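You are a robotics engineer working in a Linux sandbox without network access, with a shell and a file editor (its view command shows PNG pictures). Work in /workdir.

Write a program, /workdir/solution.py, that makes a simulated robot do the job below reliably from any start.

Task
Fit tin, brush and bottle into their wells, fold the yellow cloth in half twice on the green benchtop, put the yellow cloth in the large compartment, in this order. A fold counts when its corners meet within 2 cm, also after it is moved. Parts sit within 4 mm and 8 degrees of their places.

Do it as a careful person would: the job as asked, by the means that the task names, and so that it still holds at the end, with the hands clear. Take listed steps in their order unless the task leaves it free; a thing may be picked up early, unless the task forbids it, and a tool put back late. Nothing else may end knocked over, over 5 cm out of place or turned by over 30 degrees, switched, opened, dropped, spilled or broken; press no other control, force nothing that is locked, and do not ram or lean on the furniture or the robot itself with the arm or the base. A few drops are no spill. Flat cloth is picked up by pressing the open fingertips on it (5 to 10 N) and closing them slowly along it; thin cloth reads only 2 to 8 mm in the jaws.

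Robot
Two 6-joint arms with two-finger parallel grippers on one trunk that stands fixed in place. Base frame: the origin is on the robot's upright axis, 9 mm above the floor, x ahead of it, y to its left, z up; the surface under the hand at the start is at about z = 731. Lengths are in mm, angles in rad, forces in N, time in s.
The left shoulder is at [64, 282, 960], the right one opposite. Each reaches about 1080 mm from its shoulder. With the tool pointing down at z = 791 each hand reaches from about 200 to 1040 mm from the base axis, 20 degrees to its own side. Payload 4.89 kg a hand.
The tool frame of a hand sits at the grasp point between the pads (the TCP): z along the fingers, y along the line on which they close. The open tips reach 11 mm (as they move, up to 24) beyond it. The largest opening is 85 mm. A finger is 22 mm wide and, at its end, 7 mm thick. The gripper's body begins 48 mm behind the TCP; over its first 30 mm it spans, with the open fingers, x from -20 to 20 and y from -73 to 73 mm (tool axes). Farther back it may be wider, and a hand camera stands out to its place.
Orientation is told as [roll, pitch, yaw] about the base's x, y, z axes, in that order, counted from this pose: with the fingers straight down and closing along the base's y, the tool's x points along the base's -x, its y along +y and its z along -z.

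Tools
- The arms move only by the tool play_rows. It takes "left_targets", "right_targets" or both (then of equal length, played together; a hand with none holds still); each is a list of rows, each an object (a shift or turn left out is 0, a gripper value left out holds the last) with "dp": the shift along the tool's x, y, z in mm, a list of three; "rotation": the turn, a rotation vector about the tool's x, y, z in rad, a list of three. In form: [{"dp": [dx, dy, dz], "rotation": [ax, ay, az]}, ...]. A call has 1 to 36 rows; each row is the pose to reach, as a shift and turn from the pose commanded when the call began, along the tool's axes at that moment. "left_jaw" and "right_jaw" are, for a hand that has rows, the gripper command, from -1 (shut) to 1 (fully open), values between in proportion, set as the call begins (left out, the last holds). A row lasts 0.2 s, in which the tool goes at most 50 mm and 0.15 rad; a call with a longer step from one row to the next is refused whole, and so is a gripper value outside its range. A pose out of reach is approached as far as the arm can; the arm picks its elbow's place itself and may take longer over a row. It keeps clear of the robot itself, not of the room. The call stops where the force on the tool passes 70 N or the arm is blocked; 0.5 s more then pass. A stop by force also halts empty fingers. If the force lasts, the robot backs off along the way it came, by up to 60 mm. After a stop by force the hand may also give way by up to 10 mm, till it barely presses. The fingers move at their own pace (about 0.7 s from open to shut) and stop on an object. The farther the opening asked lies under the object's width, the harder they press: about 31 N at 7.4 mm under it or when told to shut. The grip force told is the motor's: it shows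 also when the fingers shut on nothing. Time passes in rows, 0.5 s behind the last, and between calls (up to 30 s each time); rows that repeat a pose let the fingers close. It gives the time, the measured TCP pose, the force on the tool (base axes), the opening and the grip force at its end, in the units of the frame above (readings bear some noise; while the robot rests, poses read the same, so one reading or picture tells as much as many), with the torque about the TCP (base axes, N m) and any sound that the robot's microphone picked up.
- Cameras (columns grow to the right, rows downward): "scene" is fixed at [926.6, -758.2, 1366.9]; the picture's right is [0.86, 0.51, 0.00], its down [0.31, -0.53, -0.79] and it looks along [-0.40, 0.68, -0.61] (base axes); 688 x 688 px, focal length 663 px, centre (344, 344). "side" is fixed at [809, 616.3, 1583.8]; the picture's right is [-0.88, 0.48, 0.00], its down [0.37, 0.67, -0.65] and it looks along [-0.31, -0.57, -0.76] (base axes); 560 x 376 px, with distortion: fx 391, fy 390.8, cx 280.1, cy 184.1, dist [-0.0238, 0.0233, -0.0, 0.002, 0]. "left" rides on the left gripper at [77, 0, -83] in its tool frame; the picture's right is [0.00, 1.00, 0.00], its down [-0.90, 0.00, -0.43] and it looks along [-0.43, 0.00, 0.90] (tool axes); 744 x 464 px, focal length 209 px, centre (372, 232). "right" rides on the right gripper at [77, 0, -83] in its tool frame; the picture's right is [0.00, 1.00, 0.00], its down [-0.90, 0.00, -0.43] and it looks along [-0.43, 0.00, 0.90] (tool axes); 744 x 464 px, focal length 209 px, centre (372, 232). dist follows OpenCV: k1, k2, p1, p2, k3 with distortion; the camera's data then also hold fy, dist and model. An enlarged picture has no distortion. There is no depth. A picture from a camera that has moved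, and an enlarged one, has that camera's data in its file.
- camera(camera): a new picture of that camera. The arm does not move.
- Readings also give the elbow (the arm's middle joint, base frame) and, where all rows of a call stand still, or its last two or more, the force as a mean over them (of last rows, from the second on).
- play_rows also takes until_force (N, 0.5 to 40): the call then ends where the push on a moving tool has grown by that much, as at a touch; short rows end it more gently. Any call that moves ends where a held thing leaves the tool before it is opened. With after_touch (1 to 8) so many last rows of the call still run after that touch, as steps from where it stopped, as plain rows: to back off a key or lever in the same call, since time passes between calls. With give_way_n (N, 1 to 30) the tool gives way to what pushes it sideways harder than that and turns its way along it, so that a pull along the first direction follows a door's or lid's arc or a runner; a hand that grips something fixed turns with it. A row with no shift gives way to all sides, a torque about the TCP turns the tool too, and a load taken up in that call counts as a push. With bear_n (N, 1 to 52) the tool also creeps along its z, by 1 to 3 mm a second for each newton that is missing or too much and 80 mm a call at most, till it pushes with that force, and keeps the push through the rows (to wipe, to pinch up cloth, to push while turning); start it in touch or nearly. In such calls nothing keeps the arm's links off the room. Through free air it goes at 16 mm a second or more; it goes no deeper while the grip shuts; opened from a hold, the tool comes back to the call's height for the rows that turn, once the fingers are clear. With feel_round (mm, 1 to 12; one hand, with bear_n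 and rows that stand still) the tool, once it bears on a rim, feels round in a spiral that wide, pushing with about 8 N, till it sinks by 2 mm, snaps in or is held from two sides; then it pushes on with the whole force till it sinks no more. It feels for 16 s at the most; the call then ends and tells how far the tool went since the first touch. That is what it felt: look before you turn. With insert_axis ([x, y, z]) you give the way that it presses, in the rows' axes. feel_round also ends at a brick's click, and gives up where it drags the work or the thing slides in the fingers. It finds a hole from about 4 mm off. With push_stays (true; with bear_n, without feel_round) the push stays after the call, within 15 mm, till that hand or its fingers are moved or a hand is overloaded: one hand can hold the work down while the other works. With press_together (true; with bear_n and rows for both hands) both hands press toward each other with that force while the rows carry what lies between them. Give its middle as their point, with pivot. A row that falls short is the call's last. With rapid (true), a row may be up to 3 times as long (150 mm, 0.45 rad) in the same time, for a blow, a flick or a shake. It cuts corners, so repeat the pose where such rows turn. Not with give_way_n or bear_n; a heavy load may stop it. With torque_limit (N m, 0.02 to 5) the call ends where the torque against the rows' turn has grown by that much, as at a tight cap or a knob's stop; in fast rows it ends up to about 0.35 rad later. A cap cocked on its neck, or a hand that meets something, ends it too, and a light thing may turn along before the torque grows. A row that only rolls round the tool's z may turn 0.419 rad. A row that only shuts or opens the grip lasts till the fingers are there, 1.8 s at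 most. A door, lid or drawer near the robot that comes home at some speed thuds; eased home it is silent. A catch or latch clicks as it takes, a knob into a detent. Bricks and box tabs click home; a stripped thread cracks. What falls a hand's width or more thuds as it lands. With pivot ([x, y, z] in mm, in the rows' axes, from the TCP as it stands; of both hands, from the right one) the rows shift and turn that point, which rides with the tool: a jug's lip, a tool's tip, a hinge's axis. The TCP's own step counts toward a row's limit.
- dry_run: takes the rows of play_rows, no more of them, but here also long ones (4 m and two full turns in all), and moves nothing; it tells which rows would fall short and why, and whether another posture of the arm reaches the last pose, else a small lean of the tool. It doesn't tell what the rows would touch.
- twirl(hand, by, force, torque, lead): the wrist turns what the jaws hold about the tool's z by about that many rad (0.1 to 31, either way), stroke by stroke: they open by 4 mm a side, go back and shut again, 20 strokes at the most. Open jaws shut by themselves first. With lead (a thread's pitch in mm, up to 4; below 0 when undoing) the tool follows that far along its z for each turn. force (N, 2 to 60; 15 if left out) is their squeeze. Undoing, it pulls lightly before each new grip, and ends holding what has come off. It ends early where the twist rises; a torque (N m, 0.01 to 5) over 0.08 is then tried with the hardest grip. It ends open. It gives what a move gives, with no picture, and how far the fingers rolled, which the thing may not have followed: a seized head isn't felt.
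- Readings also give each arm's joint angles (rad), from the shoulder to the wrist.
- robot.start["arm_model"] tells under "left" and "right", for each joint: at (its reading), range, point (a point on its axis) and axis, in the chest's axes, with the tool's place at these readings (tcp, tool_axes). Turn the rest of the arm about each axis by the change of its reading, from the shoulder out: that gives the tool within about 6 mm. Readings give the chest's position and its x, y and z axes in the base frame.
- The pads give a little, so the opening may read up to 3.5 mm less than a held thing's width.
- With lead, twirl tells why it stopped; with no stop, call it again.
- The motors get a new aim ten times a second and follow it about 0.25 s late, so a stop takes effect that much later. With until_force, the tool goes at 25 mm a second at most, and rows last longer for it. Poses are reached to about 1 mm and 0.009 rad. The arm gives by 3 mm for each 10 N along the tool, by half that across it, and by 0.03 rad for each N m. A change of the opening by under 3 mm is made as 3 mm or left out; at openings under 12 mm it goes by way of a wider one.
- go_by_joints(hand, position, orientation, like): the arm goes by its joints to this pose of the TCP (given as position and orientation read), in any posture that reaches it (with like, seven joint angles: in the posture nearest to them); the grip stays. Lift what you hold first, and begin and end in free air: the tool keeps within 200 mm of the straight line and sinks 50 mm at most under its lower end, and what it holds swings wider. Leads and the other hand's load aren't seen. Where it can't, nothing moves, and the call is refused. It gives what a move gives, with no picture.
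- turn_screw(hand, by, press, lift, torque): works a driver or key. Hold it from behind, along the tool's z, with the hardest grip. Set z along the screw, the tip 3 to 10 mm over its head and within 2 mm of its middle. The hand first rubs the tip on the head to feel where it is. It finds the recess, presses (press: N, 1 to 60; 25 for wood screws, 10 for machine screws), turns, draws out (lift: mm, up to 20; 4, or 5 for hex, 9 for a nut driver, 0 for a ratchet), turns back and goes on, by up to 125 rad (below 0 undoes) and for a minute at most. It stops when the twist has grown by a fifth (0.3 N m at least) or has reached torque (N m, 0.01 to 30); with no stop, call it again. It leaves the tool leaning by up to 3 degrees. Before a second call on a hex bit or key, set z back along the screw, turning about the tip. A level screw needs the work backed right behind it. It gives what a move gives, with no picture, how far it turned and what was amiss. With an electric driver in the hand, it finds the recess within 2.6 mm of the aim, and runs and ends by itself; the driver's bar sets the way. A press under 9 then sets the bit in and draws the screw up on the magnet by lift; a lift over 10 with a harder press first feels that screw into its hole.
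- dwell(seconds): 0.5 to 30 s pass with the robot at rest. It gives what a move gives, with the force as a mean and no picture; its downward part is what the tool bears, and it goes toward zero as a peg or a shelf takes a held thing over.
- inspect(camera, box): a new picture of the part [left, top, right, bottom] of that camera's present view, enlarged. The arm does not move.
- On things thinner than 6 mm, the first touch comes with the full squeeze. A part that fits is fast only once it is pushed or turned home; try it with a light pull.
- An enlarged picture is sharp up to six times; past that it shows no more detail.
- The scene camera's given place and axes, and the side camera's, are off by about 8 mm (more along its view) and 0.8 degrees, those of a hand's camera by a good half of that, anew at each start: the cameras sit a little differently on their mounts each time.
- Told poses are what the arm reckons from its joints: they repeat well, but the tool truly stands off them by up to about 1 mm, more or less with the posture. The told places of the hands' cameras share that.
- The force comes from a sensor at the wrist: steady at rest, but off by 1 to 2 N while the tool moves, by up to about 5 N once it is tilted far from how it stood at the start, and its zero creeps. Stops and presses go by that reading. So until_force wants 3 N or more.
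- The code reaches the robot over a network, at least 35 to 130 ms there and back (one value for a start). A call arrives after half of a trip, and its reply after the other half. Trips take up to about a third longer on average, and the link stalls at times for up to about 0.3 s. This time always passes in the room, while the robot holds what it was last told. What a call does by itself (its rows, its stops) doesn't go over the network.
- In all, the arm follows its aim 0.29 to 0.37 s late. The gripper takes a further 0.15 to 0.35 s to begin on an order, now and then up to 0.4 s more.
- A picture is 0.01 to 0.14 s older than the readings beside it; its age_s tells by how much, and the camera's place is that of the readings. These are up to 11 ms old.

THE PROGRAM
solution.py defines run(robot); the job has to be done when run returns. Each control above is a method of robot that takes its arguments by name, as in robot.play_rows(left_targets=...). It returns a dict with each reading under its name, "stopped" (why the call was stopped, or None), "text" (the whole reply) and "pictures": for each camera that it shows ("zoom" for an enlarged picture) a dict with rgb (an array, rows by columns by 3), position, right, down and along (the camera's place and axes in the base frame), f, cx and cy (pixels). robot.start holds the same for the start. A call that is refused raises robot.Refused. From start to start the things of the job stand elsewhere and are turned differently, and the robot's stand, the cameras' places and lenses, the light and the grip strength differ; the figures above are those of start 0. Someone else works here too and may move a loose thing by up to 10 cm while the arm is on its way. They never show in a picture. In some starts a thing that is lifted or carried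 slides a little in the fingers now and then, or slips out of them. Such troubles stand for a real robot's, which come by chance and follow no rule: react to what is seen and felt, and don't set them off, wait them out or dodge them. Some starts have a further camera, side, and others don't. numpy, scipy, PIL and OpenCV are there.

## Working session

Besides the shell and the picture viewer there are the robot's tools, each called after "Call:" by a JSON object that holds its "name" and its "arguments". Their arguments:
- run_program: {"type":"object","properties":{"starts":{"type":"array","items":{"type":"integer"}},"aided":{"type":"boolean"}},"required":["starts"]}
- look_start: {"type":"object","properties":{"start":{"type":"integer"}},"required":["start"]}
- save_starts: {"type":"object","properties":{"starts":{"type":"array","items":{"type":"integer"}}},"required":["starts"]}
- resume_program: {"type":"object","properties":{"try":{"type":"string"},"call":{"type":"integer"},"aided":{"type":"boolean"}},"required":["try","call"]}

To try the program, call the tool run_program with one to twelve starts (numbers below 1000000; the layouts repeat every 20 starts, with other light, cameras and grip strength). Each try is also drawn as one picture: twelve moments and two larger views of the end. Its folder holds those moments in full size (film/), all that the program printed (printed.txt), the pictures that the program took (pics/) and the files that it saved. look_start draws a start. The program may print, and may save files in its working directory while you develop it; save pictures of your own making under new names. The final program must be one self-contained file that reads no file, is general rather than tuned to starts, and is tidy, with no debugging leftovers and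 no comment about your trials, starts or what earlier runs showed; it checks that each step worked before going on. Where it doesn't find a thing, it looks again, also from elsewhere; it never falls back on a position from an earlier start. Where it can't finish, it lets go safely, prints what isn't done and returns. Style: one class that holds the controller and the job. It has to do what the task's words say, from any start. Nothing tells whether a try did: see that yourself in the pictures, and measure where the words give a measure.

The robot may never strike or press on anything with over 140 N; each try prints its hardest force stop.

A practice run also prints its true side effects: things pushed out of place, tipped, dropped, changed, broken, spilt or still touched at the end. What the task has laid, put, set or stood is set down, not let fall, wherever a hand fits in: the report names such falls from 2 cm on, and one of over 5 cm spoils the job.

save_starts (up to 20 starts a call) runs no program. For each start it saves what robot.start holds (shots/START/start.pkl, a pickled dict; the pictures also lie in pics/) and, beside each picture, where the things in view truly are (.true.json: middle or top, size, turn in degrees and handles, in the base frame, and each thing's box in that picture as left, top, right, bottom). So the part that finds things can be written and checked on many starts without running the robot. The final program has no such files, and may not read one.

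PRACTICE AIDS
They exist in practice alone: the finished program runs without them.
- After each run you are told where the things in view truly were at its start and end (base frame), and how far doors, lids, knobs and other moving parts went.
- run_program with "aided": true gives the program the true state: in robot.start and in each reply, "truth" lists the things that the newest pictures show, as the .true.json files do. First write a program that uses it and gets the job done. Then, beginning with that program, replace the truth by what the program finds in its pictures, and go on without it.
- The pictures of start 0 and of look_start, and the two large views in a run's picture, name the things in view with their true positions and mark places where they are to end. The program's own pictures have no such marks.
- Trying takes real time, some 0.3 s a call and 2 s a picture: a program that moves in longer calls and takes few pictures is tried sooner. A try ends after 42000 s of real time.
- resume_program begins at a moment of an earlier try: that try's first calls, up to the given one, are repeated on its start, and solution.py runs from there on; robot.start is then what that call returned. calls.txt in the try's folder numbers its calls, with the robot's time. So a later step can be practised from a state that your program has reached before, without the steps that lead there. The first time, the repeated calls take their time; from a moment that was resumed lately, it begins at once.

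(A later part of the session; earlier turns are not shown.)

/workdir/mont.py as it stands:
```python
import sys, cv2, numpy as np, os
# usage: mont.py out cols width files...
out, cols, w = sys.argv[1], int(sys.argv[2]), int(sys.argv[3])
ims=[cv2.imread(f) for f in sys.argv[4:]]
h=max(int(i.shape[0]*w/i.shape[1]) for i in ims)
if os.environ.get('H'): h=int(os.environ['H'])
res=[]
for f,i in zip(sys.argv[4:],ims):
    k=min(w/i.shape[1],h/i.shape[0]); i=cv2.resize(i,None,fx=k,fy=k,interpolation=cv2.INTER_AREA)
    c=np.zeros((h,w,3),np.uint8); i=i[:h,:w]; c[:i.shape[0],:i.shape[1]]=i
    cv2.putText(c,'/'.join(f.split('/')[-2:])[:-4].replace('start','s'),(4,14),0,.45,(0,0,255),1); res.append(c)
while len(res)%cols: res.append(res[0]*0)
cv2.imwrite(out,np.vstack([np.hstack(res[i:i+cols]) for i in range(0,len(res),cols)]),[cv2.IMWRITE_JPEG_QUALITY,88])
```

```bash
cd /workdir && cat src/10_motion.py src/50_spread.py src/90_job.py
```

```text
    # ------------------------------------------------------------------ arms

    def where(self, hand):
        """The measured pose; its yaw is counted along the wrist's own range of turn."""
        turn = Rotation.from_euler("xyz", self.reading[hand + "_orientation"]).as_matrix()
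        lean = unit(-turn[:2, 2]) * np.arccos(np.clip(turn[2, 2], -1, 1))
        ahead = Rotation.from_rotvec([-lean[1], lean[0], 0]).apply(turn[:, 0])
        joints = self.reading[hand + "_joint angles"]
        rough = SIDE[hand] * (joints[6] - joints[0])
        position = self.reading[hand + "_position"]
        return pose(position, position[2], rough + wrap(bearing(ahead) - rough), lean)

    def opening(self, hand):
        return self.reading[hand + "_width"]

    def arm_base(self, hand):
        return vec(*self.robot.start["arm_model"][hand]["point"][0][:2])

    def arm_bearing(self, hand, xy):
        """The direction in which the arm stretches when its wrist stands over xy."""
        away = xy[:2] - self.arm_base(hand)
        return bearing(away) + SIDE[hand] * np.arcsin(134 / max(norm(away), 135))

    def spare_reach(self, hand, q):
        """How much farther the arm could stretch or fold at this pose."""
        along = tool_axes(q)[:, 2]
        wrist = q[:3] - 242 * along
        angle = self.arm_bearing(hand, wrist)
        wrist = wrist - 100 * unit(np.cross([*heading(angle + np.pi / 2), 0], -along))
        out = (wrist[:2] - self.arm_base(hand)) @ heading(angle)
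        stretch = np.hypot(out, wrist[2] - 960)
        return min(805 - stretch, stretch - 220, out - 80)

    def handier(self, xy):
        return max(HANDS, key=lambda hand: self.spare_reach(hand, self.tip_pose(xy, 0, 0)))

    def easy_yaw(self, hand, xy, yaw, period=np.pi):
        """Of the yaws that equal `yaw` up to `period`, the one that twists the wrist least."""
        straight = self.arm_bearing(hand, xy)
        return straight + wrap(yaw - straight, period)

    def rows_for(self, hand, path):
        start, rows, turn = self.where(hand), [], np.zeros(3)
        axes = tool_axes(start)
        for q in path:
            short = Rotation.from_matrix(axes.T @ tool_axes(q)).as_rotvec()
            turn = min(short, short - 2 * np.pi * unit(short), key=lambda way: norm(way - turn))
            rows.append(dict(dp=(axes.T @ (q[:3] - start[:3])).tolist(), rotation=turn.tolist()))
        return rows

    def play(self, paths, jaws=None, **options):
        """Plays lists of poses, one pose a row; tells whether all of them ran."""
        self.asked.update(jaws or {})
        for first in range(0, max(max(map(len, paths.values())) - 1, 1), 35):
            call = {hand + "_targets": self.rows_for(hand, path[first:first + 36]) for hand, path in paths.items()}
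            for hand, opening in (jaws or {}).items():
                call[hand + "_jaw"] = float(np.clip(2 * opening / OPEN - 1, -1, 1))
            try:
                self.reading = self.robot.play_rows(**call, **options)
            except self.robot.Refused:  # the arm fell short of the rows before these
                return False
            if self.reading["stopped"]:
                return False
        return True

    def paths_through(self, goals, step, turn_step=0.13):
        """For each hand the poses, at most `step` apart, that lead through its goals in step with the other."""
        ways = np.array([np.vstack([self.where(hand), goal]) for hand, goal in goals.items()]).swapaxes(0, 1)
        rows = []
        for start, end in zip(ways, ways[1:]):
            change = end - start
            turn = abs(change[:, 3]) + norm(change[:, 4:])
            count = int(np.ceil(max(norm(change[:, :3]).max() / step, turn.max() / turn_step, 1)))
            rows += [start + change * (i + 1) / count for i in range(count)]
        return {hand: [row[i] for row in rows] for i, hand in enumerate(goals)}

    def move(self, goals, step=40.0, jaws=None, rest=0, **options):
        paths = self.paths_through(goals, step)
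        return self.play({hand: path + path[-1:] * rest for hand, path in paths.items()}, jaws, **options)

    def can_move(self, goals):
        """Whether the arms get through these poses without meeting a limit or each other."""
        paths = self.paths_through(goals, 120, 0.4)
        reply = self.robot.dry_run(**{hand + "_targets": self.rows_for(hand, path[:36]) for hand, path in paths.items()})
        return "fall short" not in reply["text"]

    def fingertips(self, hand):
        return drawn_back(self.where(hand), -tip_length(0))[:3] - [0, 0, self.bench_z]

    def tip_pose(self, xy, height, yaw, lean=(0.0, 0.0)):
        """The pose at which the shut fingertips are at xy, `height` over the bench."""
        return drawn_back(pose(xy, self.bench_z + height, yaw, lean), tip_length(0))

    def reaching(self, hand, xy, height, yaw, lean=(0.0, 0.0), across=None):
        """A tip pose that leans as far as the arm needs to get there, if given only along `across`."""
        outward = unit(xy - self.arm_base(hand))
        if across is not None:
            outward = across * np.sign(across @ outward)
        straight = self.arm_bearing(hand, xy)
        yaw = straight + np.clip(yaw - straight, -2.8, 2.8)
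        for more in np.arange(0, 1.0 if across is None else 0.35, 0.02):
            q = self.tip_pose(xy, height, yaw, lean + more * outward)
            if self.spare_reach(hand, q) > 15:
                break
        return q

    def settle(self, hand, goal):
        """Goes to a pose and corrects what is left of the error."""
        for _ in range(3):
            free = self.move({hand: goal}, step=20, rest=1, until_force=8)
            error = self.where(hand) - goal
            if not free or (norm(error[:2]) < 0.35 and abs(error[3:]).max() < 0.007):
                break

    def grip(self, jaws, rows=5, **options):
        return self.play({hand: [self.where(hand)] * rows for hand in jaws}, jaws, **options)

    def touch_down(self, hand, lowest, force=4.0, step=4.0):
        """Lowers the hand until it touches something; tells whether it did."""
        return not self.move({hand: at_height(self.where(hand), lowest)}, step, until_force=force)

    def rise(self, hand, height, step=40.0):
        here = self.where(hand)
        if here[2] < self.bench_z + height - 3:
            return self.move({hand: at_height(here, self.bench_z + height)}, step)
        return True

    def rest_pose(self, hand):
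        outward = SIDE[hand] * 0.7
        xy = self.arm_base(hand) + 450 * heading(outward)
        return pose(xy, self.bench_z + 280, self.arm_bearing(hand, xy))

    def way_to(self, hand, goal):
        """Poses that lead an empty hand to a goal over everything that stands on the bench."""
        here, safe = self.where(hand), self.bench_z + 130
        if norm(goal[:2] - here[:2]) < 12:
            return [here, here, goal]
        return [at_height(here, max(here[2], safe)), at_height(goal, max(goal[2], safe)), goal]

    def withdraw(self, *hands):
        ways = {hand: self.way_to(hand, self.rest_pose(hand)) for hand in hands
                if norm((self.where(hand) - self.rest_pose(hand))[:3]) > 30}
        if ways:
            self.move(ways, step=48)

    def travel(self, hand, goal, opening=None, rest=0):
        """Takes an empty hand to a pose, once the other arm has withdrawn to its side."""
        self.withdraw(OTHER[hand])
        jaws = None if opening is None else {hand: opening}
        return self.move({hand: self.way_to(hand, goal)}, step=48, jaws=jaws, rest=rest)

    # ------------------------------------------------------ spreading the cloth

    def choose_stage(self):
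        """The place for the spread cloth: on the bench, clear of the box and in reach of both hands."""
        angle, half = wrap(bearing(extent(self.bench)[2]) - np.pi / 2, np.pi), CLOTH_SIDE / 2

        def merit(stage):
            square = placed(rectangle((half, half)), stage)
            on_bench = min(depth_inside(self.bench, corner) for corner in square)
            off_box = -max(depth_inside(square, point) for point in resampled(self.box_outline(), 20))
            reach = min(self.spare_reach(hand, self.tip_pose(placed((ahead, SIDE[hand] * 130), stage), 0, 0, lean))
                        for hand in HANDS for ahead, lean in ((half, (0, 0)), (-half, LAYING_LEAN * heading(angle))))
            return 3 * min(on_bench - 30, 0) + min(2 * (off_box - 100), 0.1 * (100 - off_box)) + min(reach, 60)

        places = [vec(*turned((x, y), angle), angle) for x in range(400, 760, 10) for y in range(-200, 300, 20)]
        self.stage = max(places, key=merit)

    def stage_corners(self):
        return placed(rectangle((CLOTH_SIDE / 2, CLOTH_SIDE / 2)), self.stage)

    def spot_cloth(self, view, area=BENCH_AREA, cell=2.0, share=0.5):
        """The cloth's outline in a view."""
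        patches = self.cloth_patches(*self.plan_view(view, *area, self.bench_z + 3, cell), share)
        if not patches:
            return None
        return resampled(ndimage.gaussian_filter1d(resampled(patches[0], 1.0), 1.5, axis=0, mode="wrap"), 2.0)

    def see_cloth(self, expected):
        """The cloth's outline from above, and that view; `expected` holds points around which it should lie."""
        for _ in range(6):
            middle, short, long = extent(expected)
            hand, period = self.handier(middle), np.pi if norm(long) > norm(short) + 60 else np.pi / 2
            self.travel(hand, self.vantage(hand, middle, np.clip(norm(short) + 170, 330, 500),
                                           self.easy_yaw(hand, middle, bearing(short), period)), OPEN, rest=2)
            view = self.look(hand)
            expected = outline = self.spot_cloth(view)
            if outline is None:
                expected = self.search("the cloth", self.spot_cloth)
                continue
            pixels = self.project(view, outline, self.bench_z) / view["centre"]
            if pixels.min() > 0.03 and pixels[:, 0].max() < 1.97 and pixels[:, 1].max() < 1.02:
                view = self.look(hand, outline + 30 * unit(outline - outline.mean(axis=0)), self.bench_z)
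                sharper = self.spot_cloth(view, area_around(outline, 25), 1.0, share=0.2)
                return outline if sharper is None else sharper, view
        raise RuntimeError("the cloth could not be seen whole")

    @staticmethod
    def bends(outline, reach):
        """How far the outline turns left at each point, and its outward direction, over `reach` points."""
        ahead, behind = unit(np.roll(outline, -reach, axis=0) - outline), unit(outline - np.roll(outline, reach, axis=0))
        return wrap(bearing(ahead.T) - bearing(behind.T)), unit(turned(ahead + behind, -np.pi / 2))

    def cloth_tips(self, outline):
        """The outline's points that could be corners: index and how much each looks like a true one."""
        fine, middle, wide = (self.bends(outline, reach)[0] for reach in (5, 12, 22))
        sharpness = fine + middle
        peaks = (sharpness == ndimage.maximum_filter1d(sharpness, 25, mode="wrap")) & (middle > 0.6)
        likeness = -abs(middle - 1.6) - 0.6 * abs(wide - 1.6) - 1.5 * np.maximum(1.3 - fine, 0)
        return [(index, likeness[index]) for index in np.flatnonzero(peaks)]

    def hold_pairs(self, outline):
        """Pairs of outline points to lift the cloth by, those first that look like the ends of one hem."""
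        tips, pairs, count = self.cloth_tips(outline), [], len(outline)
        notches = np.maximum(-self.bends(outline, 6)[0] - 0.15, 0) / 6
        for first, first_likeness in tips:
            for second, second_likeness in tips:
                between = np.arange(first, first + (second - first) % count) % count
                length = 2.0 * len(between)
                hem = np.interp(length - CLOTH_SIDE, [-150, -40, -8, 15, 70], [-1.5, -0.6, 0, 0, -1.5])
                hem = max(hem - notches[between].sum(), -2)
                repeated = all(norm(outline[[first, second]] - spot).min() < 60 for spot in self.let_go_at)
                if 140 < norm(outline[first] - outline[second]) < CLOTH_SIDE + 40:
                    pairs.append((first_likeness + second_likeness + hem - 0.7 * repeated, first, second))
        return [list(pair[1:]) for pair in sorted(pairs, reverse=True)]

    def wall_distance(self, xy):
        """How far a point is from the box's walls and its insert."""
        return min(abs(depth_inside(self.box_outline(), xy)), -depth_inside(self.insert_top(), xy))

    def pinch_pose(self, hand, point, outward, inset, away_from=None):
        """The pose whose jaws close across the cloth's rim at a point, or None if the hand cannot work there."""
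        xy, across = point - inset * outward, turned(outward, np.pi / 2)
        yaw = self.easy_yaw(hand, xy, bearing(across))
        if away_from is not None and norm(away_from - xy) < 230 and heading(yaw) @ unit(away_from - xy) < -0.2:
            yaw = self.easy_yaw(hand, xy, yaw + np.pi, 2 * np.pi)
        q = self.reaching(hand, xy, 0, yaw, across=across)
        clear = self.wall_distance(xy) > 45 and depth_inside(self.bench, xy) > 15
        return q if clear and self.spare_reach(hand, q) > 10 and abs(q[3] - yaw) < 0.01 else None

    def approaches(self, grips):
        return {hand: self.way_to(hand, drawn_back(q, 100)) + [drawn_back(q, 35)] for hand, q in grips.items()}

    def press_on(self, grips, gap, force):
        """Sets the fingertips down at these poses and presses them on the cloth."""
        self.withdraw(*(hand for hand in HANDS if hand not in grips and not self.has_cloth(hand)))
        self.move(self.approaches(grips), jaws=dict.fromkeys(grips, gap))
        self.move({hand: drawn_back(q, 6) for hand, q in grips.items()}, step=5, until_force=5)
        self.grip(dict.fromkeys(grips, gap), rows=6, bear_n=force)

    def pinch(self, grips, gap, inward=None, force=7):
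        """Presses the open fingertips on the cloth and shuts them. With `inward`, they first push it that
        way by as much as the shutting draws it back. Gives the hands that hold it."""
        self.press_on(grips, gap, force)
        if inward is not None:
            self.move({hand: self.where(hand) + pose(inward * gap / 2, 0) for hand in grips}, step=5, rest=1, bear_n=force)
        if not self.grip(dict.fromkeys(grips, 0), rows=7, bear_n=force):
            self.grip(dict.fromkeys(grips, 0), bear_n=force)
        return [hand for hand in grips if self.has_cloth(hand)]

    def has_cloth(self, hand, thinnest=1.0):
        return self.asked[hand] == 0 and thinnest < self.opening(hand) < 30

    def way_off(self, q):
        clear = drawn_back(q, 50)
        return [clear, at_height(clear, max(clear[2], self.bench_z + 130))]

    def draw_off(self, hands):
        self.move({hand: self.way_off(self.where(hand)) for hand in hands}, step=17)

    def release(self, hands):
        """Opens the jaws a little and draws the fingers off the cloth."""
        self.grip(dict.fromkeys(hands, 24))
        self.draw_off(hands)

    def trail(self, hand, start, end, height):
        """Draws the cloth in one hand from over start down to end, and lets go."""
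        yaw = self.where(hand)[3]
        self.move({hand: [self.reaching(hand, self.fingertips(hand)[:2], height, yaw),
                          self.reaching(hand, start, height, yaw), self.reaching(hand, end, 14, yaw)]}, step=25)
        self.release([hand])

    def give_up_hold(self):
        """Lets go after a two-handed hold has failed. Cloth that still hangs from a hand is trailed over the stage."""
        holding = [hand for hand in HANDS if self.has_cloth(hand) and self.fingertips(hand)[2] > 50][:1]
        self.release([hand for hand in HANDS if hand not in holding])
        for hand in holding:
            self.withdraw(OTHER[hand])
            self.trail(hand, placed((0, -SIDE[hand] * 160), self.stage), placed((0, SIDE[hand] * 200), self.stage), 380)

    def lay_out(self):
        """Lifts the cloth by two corners, draws it taut, and lays it on the stage. Tells whether it was laid."""
        splay = np.pi / 4
        half, start = CLOTH_SIDE / 2, {hand: self.fingertips(hand)[:2] for hand in HANDS}
        swing = wrap(self.stage[2] + np.pi / 2 - bearing(start["left"] - start["right"]))
        yaws = {hand: self.where(hand)[3] + swing for hand in HANDS}

        def holding(hand, width, ahead, height, laid=0.0, last_lean=0.0):
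            yaw = yaws[hand] + wrap(self.stage[2] + np.pi / 2 - yaws[hand], np.pi) - SIDE[hand] * laid * splay
            lean = (1 - laid) * vec(0, -SIDE[hand] * splay) + laid * last_lean * heading(-SIDE[hand] * splay)
            return self.reaching(hand, placed((ahead, SIDE[hand] * width / 2), self.stage), height, yaw,
                                 turned(lean, self.stage[2]))

        slack = max(norm(start["left"] - start["right"]) - 10, 150)
        if self.move({hand: [self.reaching(hand, start[hand], 130, self.where(hand)[3]),
                             holding(hand, slack, half + 25, 335)] for hand in HANDS}, step=25, rest=2):
            self.move({hand: holding(hand, CLOTH_SIDE + 50, half + 25, 335) for hand in HANDS}, step=5, until_force=3)
        taut = norm(self.fingertips("left") - self.fingertips("right"))
        if taut > CLOTH_SIDE + 40 or not all(map(self.has_cloth, HANDS)):
            return False
        stops = ((half + 20, 305, 0), (half - 45, 225, 0.1), (55 - half, 40, 0.9), (25 - half, 15, 1))
        for lean in LAYING_LEAN * vec(1, 0.85, 0.7, 0.45, 0):
            paths = {hand: [holding(hand, taut - 8, *stop, lean) for stop in stops] for hand in HANDS}
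            if self.can_move({hand: path + [drawn_back(path[-1], 50)] for hand, path in paths.items()}):
                break
        if not self.move(paths, step=25):
            return False
        self.let_go_at = [self.fingertips(hand)[:2] for hand in HANDS]
        self.release(HANDS)
        return True

    def lift_and_lay(self, points, outwards):
        """Takes the cloth at two points of its rim and lays it out. Tells whether the hands got there."""
        self.withdraw(*HANDS)
        for order in (1, -1):
            leftward = heading(self.stage[2] + np.pi / 2)
            chosen = dict(zip(HANDS, np.argsort(-points @ leftward)[::order]))
            grips = {hand: self.pinch_pose(hand, points[i], outwards[i], 14, points[1 - i]) for hand, i in chosen.items()}
            if (unit(points[chosen["left"]] - points[chosen["right"]]) @ leftward > -0.35
                    and all(q is not None for q in grips.values()) and self.can_move(self.approaches(grips))):
                break
        else:
            return False
        self.let_go_at = points
        if len(self.pinch(grips, 44)) < 2 or not self.lay_out():
            self.give_up_hold()
        return True

    def loosen(self, outline):
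        """One attempt at opening up the crumpled cloth. Gives points around which it lies afterwards."""
        outward, pairs = self.bends(outline, 14)[1], self.hold_pairs(outline)
        for pair in pairs[:1] if norm(outline.mean(axis=0) - self.stage[:2]) > 140 else pairs[:6]:
            if self.lift_and_lay(outline[pair], outward[pair]):
                return self.stage_corners()
        return self.fetch(outline, pairs[0] if pairs else range(0, len(outline), 10))

    def fetch(self, outline, choices):
        """Drags the cloth onto the stage by the chosen point that leads the way."""
        outward, middle = self.bends(outline, 14)[1], outline.mean(axis=0)
        way = unit(self.stage[:2] - middle)
        for index in sorted(choices, key=lambda i: -outline[i] @ way) + list(np.argsort(-outline @ way)[::8]):
            for hand in sorted(HANDS, key=lambda h: norm(self.arm_base(h) - outline[index])):
                grip = self.pinch_pose(hand, outline[index], outward[index], 14)
                if grip is not None:
                    end = self.stage[:2] + 130 * way
                    if self.pinch({hand: grip}, 44):
                        self.trail(hand, end - 30 * way, end, 25)
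                        return outline + 0.6 * (end - outline[index])
                    self.release([hand])
                    return outline
        raise RuntimeError("the cloth lies out of reach")

    def cloth_corners(self, outline):
        """The corners (near right, far right, far left, near left) of the quadrilateral whose sides fit
        the outline, and how far the outline strays from it at the most."""
        corners = np.float64(cv2.boxPoints(cv2.minAreaRect(contour(outline))))
        corners = corners[np.argsort(wrap(bearing((corners - corners.mean(axis=0)).T) - self.stage[2]))]
        for _ in range(2):
            normals, offsets = [], []
            for start, end in zip(corners, np.roll(corners, -1, axis=0)):
                along, across = turned(outline - start, -bearing(end - start)).T
                on_side = (abs(along / norm(end - start) - 0.5) < 0.42) & (abs(across) < 45)
                if on_side.sum() < 10:
                    return corners, np.inf
                dx, dy, x, y = cv2.fitLine(contour(outline[on_side]), cv2.DIST_HUBER, 0, 0.01, 0.01)[:, 0]
                normals.append((-dy, dx))
                offsets.append(dx * y - dy * x)
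            corners = np.array([np.linalg.lstsq([normals[i - 1], normals[i]], [offsets[i - 1], offsets[i]], rcond=None)[0]
                                for i in range(4)])
        strays = [abs(depth_inside(corners, point)) for point in outline]
        return corners, max(strays + [abs(depth_inside(outline, corner)) for corner in corners])

    def iron(self, strokes):
        """Flattens curled hems. A stroke is a start and a direction: one fingertip pins the cloth at
        the start while the opening jaws push the other along."""
        grips = {}
        for hand, (start, outward) in strokes.items():
            across = turned(outward, np.pi / 2)
            grips[hand] = self.reaching(hand, start, 0, self.easy_yaw(hand, start, bearing(across)), 0.03 * outward, across)
        if len(grips) > 1 and not self.can_move(self.approaches(grips)):
            for hand in grips:
                self.iron({hand: strokes[hand]})
            return
        self.press_on(grips, 0, force=10)
        for opening in range(10, 71, 10):
            sink = min(tip_length(opening) - tip_length(opening - 10), 0)
            self.move({hand: self.where(hand) + pose(5 * outward, sink) for hand, (_, outward) in strokes.items()},
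                      jaws=dict.fromkeys(grips, opening), rest=1, bear_n=10)
        self.move({hand: [self.where(hand) + pose(-2 * outward, 8), self.where(hand) + pose(-12 * outward, 26)]
                   for hand, (_, outward) in strokes.items()}, step=8, jaws=dict.fromkeys(grips, 52), rest=1)
        self.draw_off(grips)

    def on_stage(self, corners):
        return (norm(corners - self.stage_corners()).max() < 85
                and all(self.wall_distance(corner) > 45 and depth_inside(self.bench, corner) > 0 for corner in corners))

    def spread(self, expected):
        """Works the cloth until it lies flat on the stage. Gives its corners, or None if it would not."""
        ironed, leeway = np.full(4, np.inf), 0.0
        for _ in range(16):
            outline = self.see_cloth(expected)[0]
            if self.ground(outline.mean(axis=0)) > 0:
                return None
            corners, stray = self.cloth_corners(outline)
            square = stray < 60 and abs(norm(corners - np.roll(corners, 1, axis=0)) - CLOTH_SIDE - 4).max() < 16
            bluntness = np.array([-depth_inside(outline, corner) for corner in corners])
            tips = outline[[norm(outline - corner).argmin() for corner in corners]]
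            diagonals = unit(corners - corners.mean(axis=0))
            if square and self.on_stage(corners):
                if stray < 12 + leeway and bluntness.max() < (6 if np.isinf(ironed[0]) else 8 + leeway):
                    return corners
                curled = np.flatnonzero((bluntness > 6) & (bluntness < ironed - 3))
                for i in curled:
                    outward = unit(unit(corners[i] - tips[i]) + diagonals[i])
                    self.iron({self.handier(corners[i]): (corners[i] - max(60, 2 * bluntness[i] + 18) * outward, outward)})
                if len(curled):
                    expected, ironed = corners, bluntness
                    continue
                leeway += 2.0
            expected, ironed = self.stage_corners(), np.full(4, np.inf)
            if not (square and self.lift_and_lay(tips[1:3], diagonals[1:3])):
                expected = self.loosen(outline)
        return None

    def shake_out(self):
        """Lifts the cloth by its top layer, so that it falls open, and trails it across the stage."""
        for _ in range(4):
            outline = self.see_cloth(self.stage_corners())[0]
            middle, corners = outline.mean(axis=0), self.cloth_corners(outline)[0]
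            spots = np.vstack([middle + share * (outline[::8] - middle) for share in (0.2, 0.4, 0.6, 0.8)])
            spot = max(spots, key=lambda xy: min(self.wall_distance(xy) - 15, depth_inside(outline, xy), 35)
                       - 0.02 * norm(xy - corners[3]))
            hand = self.handier(spot)
            yaw = self.easy_yaw(hand, spot, self.box[2] + np.pi / 4)
            if self.wall_distance(spot) > 38 and self.pinch({hand: self.reaching(hand, spot, self.ground(spot), yaw)}, 50):
                self.trail(hand, placed((0, -SIDE[hand] * 120), self.stage), placed((0, SIDE[hand] * 180), self.stage), 400)
                return
            self.release([hand])

    # ------------------------------------------------------------------- job

    def pack_cloth(self):
        """Folds and stows the cloth; one whose corners do not meet is opened and folded afresh."""
        self.choose_stage()
        for attempt in range(12):
            leeway = np.clip(attempt - 3, 0, 3)
            corners = self.fold_twice(self.stage_corners() if attempt else self.heap, leeway)
            if corners is not None:
                self.measure_box()
                self.stowed = self.stow(corners, leeway)
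                if self.stowed:
                    return
            self.shake_out()
        raise RuntimeError("the cloth's corners would not meet")

    def pack_parts(self):
        """Fits the parts that are not in their wells, in their order."""
        self.seated = [name for name in self.seated if self.sits_in_well(name)]
        for name in PARTS:
            if name not in self.seated:
                self.fit_into_well(name)

    def clear_hands(self):
        """Sets down whatever is still held and takes both hands off the bench."""
        for hand in HANDS:
            if self.asked[hand] == 0 and self.opening(hand) > 1:
                self.touch_down(hand, self.bench_z + 25)
                self.let_go(hand)
        for hand in HANDS:
            self.withdraw(hand)

    def run(self):
        try:
            self.survey()
            self.pack_parts()
            self.pack_parts()  # a later part may have jolted an earlier one
            self.pack_cloth()
            self.pack_parts()
        except (RuntimeError, self.robot.Refused) as trouble:
            undone = [f"fitting the {name} into its well" for name in PARTS if name not in self.seated]
            undone += [] if self.stowed else ["folding the cloth twice", "putting it into the large compartment"]
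            print(f"Stopped, as {trouble}. Not done: {', '.join(undone)}.")
        finally:
            self.clear_hands()


def run(robot):
    BootCareJob(robot).run()
```

```bash
cd /workdir && cat src_old_060/60_fold.py; sed -n 40,70p src_old_060/00_head.py; cat exp/m1.py | tail -30; cat a12.py
```

```text
    # ------------------------------------------------------- folding the cloth

    def fold_paths(self, fold, hands, carried, targets, splays):
        """For each hand the pinch near its corner and the arc from there to its target."""
        way = unit((targets - carried).sum(axis=0))
        across = turned(way, np.pi / 2)
        paths = {}
        for i, (hand, inward) in enumerate(zip(hands, (across, -across))):
            start = carried[i] + fold["insets"][i] * inward + PINCH_DEPTH * way
            end = targets[i] + fold["insets"][i] * inward + (fold["beyond"] - PINCH_DEPTH) * way
            yaw = self.easy_yaw(hand, start + CLOTH_SIDE / 3 * way, bearing(inward), 2 * np.pi)
            lean, flap, crease = splays[i] * inward, (end - start) / 2, (start + end) / 2 - fold["stretch"] * inward
            paths[hand] = [self.reaching(hand, start - PINCH_GAP / 2 * way, 0, yaw, lean + fold["tilts"][i] * way, across)]
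            paths[hand] += [self.reaching(hand, crease + ahead * flap, max(up * norm(flap), fold["low"]), yaw, lean)
                            for ahead, up in FOLDING_ARC]
        return paths

    def plan_fold(self, fold, carried, targets):
        """Paths along which the two arms get past each other, with the hands as upright as can be."""
        push = pose(40 * unit(targets[0] - carried[0]), 0)
        for splay in fold["splays"]:
            for splays in (splay * vec(0.8, 0.2), splay * vec(0.4, 0.6)):
                for hands in (HANDS, HANDS[::-1]):
                    tight = self.fold_paths(fold, hands, carried, targets + 3 * unit(targets[::-1] - targets), splays)
                    approaches = self.approaches({hand: path[0] for hand, path in tight.items()})
                    if self.can_move({hand: approaches[hand] + path + [drawn_back(path[-1] + push, 50)]
                                      for hand, path in tight.items()}):
                        return self.fold_paths(fold, hands, carried, targets, splays)
        return None

    def pinch_hem(self, grips, way, thinnest):
        """Pinches the hem in both hands, and again where layers were missed. Tells whether both hold it."""
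        missing = list(grips)
        for deeper in (0, 5, 10):
            if deeper:
                self.grip(dict.fromkeys(missing, PINCH_GAP), bear_n=7)
            self.pinch({hand: grips[hand] + pose(deeper * way, 0) for hand in missing}, PINCH_GAP, way)
            missing = [hand for hand, least in zip(grips, thinnest) if not self.has_cloth(hand, least)]
            if not missing:
                break
        return all(map(self.has_cloth, grips))

    def corner_shift(self, hand, corner, way, outward):
        """How far the cloth's corner, whose hems face along `way` and `outward`, lies from where it was."""
        view = self.look(hand, rectangle((75, 75)) + corner, self.bench_z)
        colours, points = self.plan_view(view, corner, 75, self.bench_z + 5, 1.0)
        tints = self.tints(colours)
        cloth = ndimage.binary_opening(tints["warm"] & (tints["yellowness"] > 0.3), iterations=2)
        axes = np.array([way, outward])
        cells, shift = (points[cloth] - corner) @ axes.T, np.zeros(2)
        cells = cells[cells.max(axis=1) < 35]
        for axis in (0, 1, 0, 1):
            lanes = np.round(cells[:, 1 - axis] - shift[1 - axis])
            shift[axis] = np.median([cells[lanes == lane, axis].max(initial=-99) for lane in range(-36, -12)])
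        return shift @ axes if abs(shift).max() < 32 else np.zeros(2)

    def fold_over(self, fold, corners):
        """Lays two corners of the cloth, one in each hand, on the other two. Tells whether both got
        there; if not, it lays them back."""
        carried, targets = corners[fold["carried"]], corners[fold["targets"]]
        way = unit((targets - carried).sum(axis=0))
        self.withdraw(*HANDS)
        paths = self.plan_fold(fold, carried, targets)
        if paths is None:
            return False
        held = self.pinch_hem({hand: path[0] for hand, path in paths.items()}, way, fold["thinnest"])
        for first, last, step in ((1, 2, 6), (2, -2, 15), (-2, None, 15)):
            if held and last is None:
                for hand, target, side in zip(list(paths), targets, (-1, 1)):
                    shift = self.corner_shift(hand, target, way, turned(way, side * np.pi / 2))
                    paths[hand] = [q + pose(shift, 0) for q in paths[hand]]
            held = (held and self.move({hand: path[first:last] for hand, path in paths.items()}, step, rest=2)
                    and all(map(self.has_cloth, HANDS)))
        if not held:
            self.move({hand: path[1] for hand, path in paths.items()}, step=15)
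            self.release(HANDS)
            return False
        strokes = [(self.fingertips(hand)[:2] - 18 * way, way)
                   for hand, target in zip(paths, fold["targets"]) if target in fold["open_corners"]]
        self.grip(dict.fromkeys(HANDS, 20))
        self.move({hand: path[-1] + pose((PINCH_DEPTH + 4) * way, -4) for hand, path in paths.items()}, step=5)
        self.draw_off(HANDS)
        self.iron(dict(zip(HANDS, strokes)))
        return True

    def layer_edges(self, view, outline):
        """Points along the edges of layers that show within the cloth's outline: thin straight lines
        that stand out from its weave."""
        cell = 0.5
        colours, points = self.plan_view(view, *area_around(outline, 5), self.bench_z + 3, cell)
        depth = ndimage.distance_transform_edt(self.region(outline, points)) * cell
        shade, inside = np.log(colours[..., 0] + colours[..., 1]), np.float32(depth > 2)
        smooth = cv2.GaussianBlur(shade * inside, (0, 0), 3) / (cv2.GaussianBlur(inside, (0, 0), 3) + 1e-6)
        offsets, lines = np.dstack(np.mgrid[-20:21, -20:21]) * cell, np.zeros(depth.shape, bool)
        for angle in np.arange(0, np.pi, np.pi / 18):
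            across, along = np.moveaxis(turned(offsets, angle), -1, 0)
            bell = np.exp(-(across / 0.8) ** 2 / 2 - (along / 4.0) ** 2 / 2)
            strength = np.hypot(*(cv2.filter2D(inside * (shade - smooth), -1, np.float32(bell * wave(1.6 * across)))
                                  for wave in (np.cos, np.sin)))
            lines |= strength > 6 * np.median(strength[depth > 4])
        edges = self.blobs(lines & (depth > 4), points, least=8)
        return np.vstack([outline] + [edge for edge in edges if cv2.minEnclosingCircle(edge)[1] > 8])

    def pull(self, pin, way, distance):
        """One fingertip pins the lower layers beside the top one while the closing jaws draw that along."""
        hand, across = self.handier(pin), turned(way, np.pi / 2)
        yaw = self.easy_yaw(hand, pin, bearing(across))
        self.press_on({hand: self.reaching(hand, pin - 35 * way, 4, yaw, -0.02 * way, across)}, 70, force=6)
        steps = int(distance / 6) + 1
        for opening in np.linspace(70, 70 - distance, steps + 1)[1:]:
            self.move({hand: self.where(hand) + pose(way * distance / steps / 2, 0)}, jaws={hand: opening}, rest=2, bear_n=6)
        self.draw_off([hand])

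    def judge_fold(self, fold, outline, view):
        """The folded cloth's corners; by how much it is too wide or out of shape; and, near its open
        corners, the point where a layer falls shortest of the rim."""
        corners, stray = self.cloth_corners(outline)
        widths = norm(corners[fold["targets"]] - corners[fold["carried"]])
        width = max(widths.mean(), *(widths[np.isin(fold["targets"], fold["open_corners"])] - 1))
        edges = self.layer_edges(view, outline)
        depths = np.array([depth_inside(corners, point) for point in edges])
        near = norm(edges[:, None] - corners[fold["open_corners"]]).min(axis=1) < 60
        excess = max(2 * (width - fold["widest"]), 144 - widths.min(), stray - 17, depths.max() - 48)
        return corners, excess, edges[np.argmax(depths * near)]

    def true_up(self, fold, expected, leeway):
        """Checks a fold and draws a short top layer out. Gives the corners if they meet, else None."""
        for pulls_left in (3, 2, 1, 0):
            corners, excess, shortest = self.judge_fold(fold, *self.see_cloth(expected))
            shortfall = depth_inside(corners, shortest)
            if max(excess, shortfall - MOST_SHORTFALL) < leeway:
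                return corners
            if not (pulls_left and MOST_SHORTFALL < shortfall < 35 and excess < 12):
                return None
            rim = resampled(corners, 0.5)
            way = unit(rim[norm(rim - shortest).argmin()] - shortest)
            corner = corners[norm(corners - shortest).argmin()]
            along = unit(shortest + shortfall * way - corner)
            self.pull(corner + 27 * along - 9 * way, way, shortfall)
            expected = corners

    def fold_twice(self, expected, leeway):
        """Spreads the cloth and folds it. Gives the corners of the packet, or None if it came out badly."""
        made, corners = 0, self.spread(expected)
        for _ in range(5):
            if corners is None or made == len(FOLDS):
                return corners
            made += self.fold_over(FOLDS[made], corners)
            corners = self.true_up(FOLDS[made - 1], corners, leeway) if made else self.spread(corners)
        return None

    def draw_in(self, closed, outward):
        """Takes the folded cloth by its closed corner and draws it over the rim into the large compartment.
        Gives the place where it let go."""
        hold, middle = closed - 11 * outward, vec(*placed(COMPARTMENT_MIDDLE, self.box), self.box[2])
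        yaw = self.easy_yaw("right", hold, bearing(outward), 2 * np.pi)
        way = [self.tip_pose(placed((ahead, aside), middle), height, yaw + wrap(self.box[2] + turn - yaw))
               for ahead, aside, height, turn in STOWING_WAY]
        aside = turned(hold - middle[:2], -middle[2])[1]
        passed = sum(stop[1] > aside - 20 for stop in STOWING_WAY[:3])
        if self.pinch({"right": self.tip_pose(hold, self.ground(hold), yaw)}, 46):
            if self.move({"right": [self.tip_pose(hold, 48, yaw)] + way[passed:3]}, step=15):
                self.move({"right": way[3:]}, step=15, until_force=8)
        hold = self.fingertips("right")[:2]
        self.release(["right"])
        return hold

    def stow(self, corners, leeway):
        """Puts the folded cloth into the large compartment. Tells whether it lies there with its corners met."""
        closed, outward = corners[1], unit(corners[1] - corners[3])
        for _ in range(4):
            if self.wall_distance(closed - 11 * outward) < 32:
                break
            hold = self.draw_in(closed, outward)
            self.measure_box()
            outline, view = self.see_cloth(corners + hold - corners[1])
            reach = abs(turned(outline - self.box[:2], -self.box[2]) - COMPARTMENT_MIDDLE).max(axis=1)
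            if reach.max() < COMPARTMENT_HALF + 5 and np.sum(reach > COMPARTMENT_HALF - 3) < 10:
                corners, excess, shortest = self.judge_fold(FOLDS[-1], outline, view)
                return max(excess - 7, depth_inside(corners, shortest) - MOST_SHORTFALL - 1.5) < leeway
            closed = min((outline[i] for i, _ in self.cloth_tips(outline)), key=lambda tip: norm(tip - hold), default=hold)
            outward = unit(closed - outline.mean(axis=0))
        return False
    "tin": dict(outline_z=23.0, height=25.0, width=56.0, tips=6.0, turns=2),
    "brush": dict(outline_z=32.0, height=34.0, width=80.0, tips=6.0, turns=1),
    "bottle": dict(outline_z=22.0, height=30.0, width=30.0, tips=6.0, turns=1),
}
CARRYING_HEIGHT = 18.0

HEAP_HEIGHT = 85.0
CLOTH_SIDE = 305.0
LAYING_LEAN = 0.7
PINCH_GAP, PINCH_DEPTH = 44.0, 32.0
MOST_SHORTFALL = 13.5  # how far a layer may end from the rim near corners that are to meet

# The cloth's corners are counted near right, far right, far left, near left. Pairs hold a value for
# each of the two carried corners. insets: how far along its hem it is pinched; tilts: the pinch's
# tilt; thinnest: the least opening at which all its layers are held; splays: leans that may keep
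# the hands apart; stretch: how far each hand draws the hem taut; beyond, low: the fingertips' last
# place; widest: the folded cloth's width beyond which a layer must overhang another.
FOLDS = (dict(carried=[2, 1], targets=[3, 0], open_corners=[3, 0], insets=(14.0, 14.0), tilts=(0.03, 0.03),
              thinnest=(1.0, 1.0), splays=(0.0,), stretch=3.0, beyond=1.0, low=11.0, widest=159.5),
         dict(carried=[1, 0], targets=[2, 3], open_corners=[3], insets=(25.0, 15.0), tilts=(0.03, 0.06),
              thinnest=(1.0, 2.55), splays=(0.3, 0.4, 0.5, 0.6), stretch=1.5, beyond=2.0, low=16.0, widest=165.0))

# The fingertips' way around the crease, ahead and up, in lengths of the flap.
FOLDING_ARC = ((-0.94, 0.2), (-0.4, 0.74), (0.0, 0.98), (0.45, 0.8), (0.8, 0.41), (0.93, 0.21), (1.0, 0.0))

# The closed corner's way around the compartment's middle: ahead, aside, height and turn. The cloth
# trails along the near wall and is then swung square.
STOWING_WAY = ((-45, 230, 55, -1.5), (-48, 120, 62, -1.5), (-45, -68, 62, -1.4), (10, -72, 50, -1.0),
               (56, -62, 30, -0.75), (70, -70, 14, -0.75))


            spot = next(x for x in spots if min(norm(x - tplace(s, n)[:2]) for n in PARTS) > 85)
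            e = pose(spot, g[2] + 5, s.arm_bearing('left', spot))
            s.move({'left': [up(g, 100), up(e, 95), up(e, 15)]}); s.move({'left': e}, step=8); s.grip({'left': 85}, rows=3); s.rise('left', 130)
def begin(s):
    cheat(s); s.heap = own(s)[:, :2]
    for hand in ('right', 'left'): any(s.calibrate(hand) for _ in range(3))
    s.choose_stage(); clear_parts(s); s.mark('parts'); s.heap = np.array(s.true('cloth')['corners'])[:, :2]
def quadof(s, c): return s.cloth_corners(s.see_cloth(c)[0])[0]
_mv = Dev.move
def _move(s, goals, step=40.0, *a, **k):
    r = _mv(s, goals, step, *a, **k)
    if step == 8 and getattr(s, 'folding', 0) == 2 and len(goals) == 2:
        log('LIFTED', [s.opening(h) for h in HANDS]); [tipshot(s, h, f'tip{s.cycle}{h[0]}') for h in HANDS]
    return r
Dev.move = _move
@guarded
def run(s):
    begin(s); expected = s.heap; t0 = time.time()
    for cycle in range(6):
        c = s.spread(expected); n = START + cycle
        if c is not None and s.fold_over(dict(FOLDS[0], offset=3.0 * (n // 3 % 2)), c):
            c = quadof(s, placed(rectangle((155, 80)) + (0, -60), s.stage))
            inset, splays = ((13, (0.3, 0.05)), (20, (0.3, 0.1)), (13, (0.05, 0.3)))[n % 3]
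            log('VARIANT', 'o1', 3 * (n // 3 % 2), 'hem', inset, splays[0], 'o2', 3 * (n // 6 % 2))
            if s.fold_over(dict(FOLDS[1], insets=(inset, 14), splays=splays, offset=3.0 * (n // 6 % 2)), c):
                c = quadof(s, placed(rectangle((80, 80)) + (0, -60), s.stage)); snap(s, f'twice{cycle}', vec(*c.mean(0), 0), 140); s.corners = c; s.mark(f'twice{cycle}')
                if abs(norm(c - np.roll(c, 1, 0)) - 160).max() < 25:
                    hold = s.draw_in(c[0], unit(c[0] - c[2])); quadof(s, placed(rectangle((80, 80)) + COMPARTMENT_MIDDLE, s.box))
        if time.time() - t0 > 1700: break
        s.shake_out(); expected = s.stage_corners()
import sys,glob,re
def P(l): return [[int(x) for x in p.split()] for p in re.findall(r'\(([^)]*)\)',l)]
def S(p): return ' '.join(','.join(map(str,x)) for x in p)
for f in sorted(glob.glob(f'runs/{sys.argv[1]}*/log.txt')):
    out=[];sees=0;n=f.split('/')[1].split('start')[1]
    def flush():
        if out: print(n,' '.join(out)); out.clear()
    for l in open(f):
        l=l.strip()
        if l.startswith('SEE'): sees+=1; v=l.split()[1][1:]; out and out.append('v'+v)
        elif l.startswith('MARK flat'): flush(); out.append(f'S{sees}'); sees=0
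        elif l.startswith('plan') and not re.match(r'plan \[0\.\s+(1.45|0.3)\s+0.7',l): out.append(re.sub(r'\s+',' ',l[4:]))
        elif l.startswith('VARIANT'): out.append('<'+l[8:]+'>')
        elif l.startswith('LIFTED'): out.append('w'+l[7:].replace(' ',''))
        elif l.startswith('REL fold1'): p=P(l); out.append(f'F1 {S(p[1:3])} z{p[0][2]},{p[3][2]}')
        elif l.startswith('REL fold2') or l.startswith('REL stowed'):
            m=re.search(r'xy (\d+) 3d (\d+)',l); p=P(l); out.append(('| F2' if 'fold' in l else '| B')+f' {m[1]}/{m[2]}'+(f' z{p[0][2]} {S(p[1:])}' if int(m[1])<45 else ''))
        elif l.startswith('JUDGE'): out.append('['+l[6:]+']')
        elif l.startswith('LOST'): out.append('LOST')
        elif l.startswith('STOW'): out.append(l.split()[1])
        elif l.startswith('Traceback'): out.append('CRASH')
        elif l.startswith('REOPEN'): out or out.append(f'(S{sees})'); flush(); sees=-1
    out or out.append(f'(S{sees})'); flush()
```

Call:
{"name": "resume_program", "arguments": {"try": "020_start0", "call": 259, "aided": true}}

```text
start 0: the program ran to its end; ended at 988 s after 108 calls; force stops 0; side effects: none; picture: runs/067_start0/film.png
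truly, at the start (base frame, mm): red balm tin middle [557.0, 405.0, 743.0], turned 30.0 degrees; boot brush middle [581.0, 296.0, 745.0], turned 75.0 degrees; small oil bottle middle [532.0, 163.0, 764.0], turned -27.0 degrees; yellow cloth middle [764.0, 230.0, 752.0], its own corners [[713.0, 371.0, 736.0], [737.0, 219.0, 731.0], [889.0, 146.0, 731.0], [675.0, 188.0, 731.0]], 28% lying open; green benchtop top [816.0, -4.0, 731.0], turned -86.0 degrees; large compartment top [644.0, -351.0, 735.0], turned -86.0 degrees; black care box middle [684.0, -348.0, 746.0], turned -86.0 degrees
truly, at the end (base frame, mm): red balm tin middle [557.0, 405.0, 743.0], turned 30.0 degrees; boot brush middle [476.0, 543.0, 745.0], turned 35.0 degrees; small oil bottle middle [576.0, 549.0, 764.0], turned 20.0 degrees; yellow cloth middle [675.0, -60.0, 735.0], its own corners [[804.0, 32.0, 731.0], [526.0, -13.0, 742.0], [521.0, -4.0, 731.0], [825.0, 12.0, 738.0]], 46% lying open; green benchtop top [816.0, -4.0, 731.0], turned -86.0 degrees; large compartment top [644.0, -351.0, 735.0], turned -86.0 degrees; black care box middle [684.0, -348.0, 746.0], turned -86.0 degrees
```

```bash
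cd /workdir && grep -v '^ *$' runs/067_start0/log.txt | cut -c1-200 | tail -30; H=200 python3 mont.py view/m.jpg 3 330 runs/067_start0/t{0,1,2,3,4}{a,b,c}.png
```

```text
SEE [4 745s] (-7 -124 0) (-6 188 9) (-306 190 11) (-318 -111 7) open 1.0 quad [317. 311. 313. 315.] stray 8 [5. 3. 8. 7.]
plan [0.   1.45 0.7 ]
WIDTHS [2.3, 2.9]
REL pinch (0 0 10) (266 -8 9) (275 -13 0) (0 0 8) base [-287.  195.]
REL down (0 0 0) (-2 -6 13) (1 2 8) (0 0 7) base [-285.   73.]
W [2.3, 2.9]
REL fold1 (0 0 0) (-2 -6 13) (1 2 8) (0 0 7) base [-285.   73.]
SEE [19 792s] (21 37 8) (-287 67 13) (-285 73 0) (19 35 7) open 0.52 quad [319. 159. 316. 157.] stray 7 [2. 1. 5. 7.]
TRIAL 0 17 0 0.3 [4.3, 0.0] [4.3, 0.0]
REL after (0 0 0) (-4 -10 12) (-9 20 0) (0 0 8) base [-282.   86.]
SEE [36 830s] (-9 52 0) (-285 76 12) (-282 86 0) (-1 32 8) open 0.49 quad [317. 163. 299. 154.] stray 17 [11.  0. 17.  3.]
   STOP 46 stopped in row 4 (left hand): the held thing left the tool; the commanded pose is now the measured one
TRIAL 1 17 20 0.3 [0.7, 2.9] [0.7, 2.9]
REL after (0 0 0) (0 -12 15) (1 13 0) (0 0 3) base [-288.   67.]
SEE [55 873s] (15 32 0) (-288 55 15) (-288 67 0) (14 19 3) open 0.48 quad [295. 148. 314. 161.] stray 16 [ 3.  4. 13.  7.]
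TRIAL 2 17 20 0.15 [3.2, 0.0] [3.2, 0.0]
REL after (0 0 0) (2 -10 11) (-2 13 2) (0 0 6) base [-287.   58.]
SEE [74 913s] (-3 44 2) (-284 48 11) (-287 58 0) (-1 31 6) open 0.49 quad [315. 162. 295. 152.] stray 8 [6. 4. 5. 2.]
TRIAL 3 20 23 0.3 [2.3, 3.6] [2.3, 3.6]
REL after (0 0 0) (3 -10 12) (-11 16 4) (0 0 7) base [-290.   37.]
SEE [93 958s] (-5 32 4) (-287 27 12) (-290 37 0) (6 17 7) open 0.47 quad [291. 146. 308. 158.] stray 16 [ 1. -1. 16.  6.]
   STOP 102 stopped in row 1 (left hand): the held thing left the tool; the commanded pose is now the measured one
TRIAL 4 15 18 0.3 [1.6, 4.9] [1.6, 3.6]
REL after (0 0 0) (4 -9 11) (-20 21 0) (0 0 7) base [-294.   21.]
END 987.7 real 719.7139291763306 cpu 2.900092792
```

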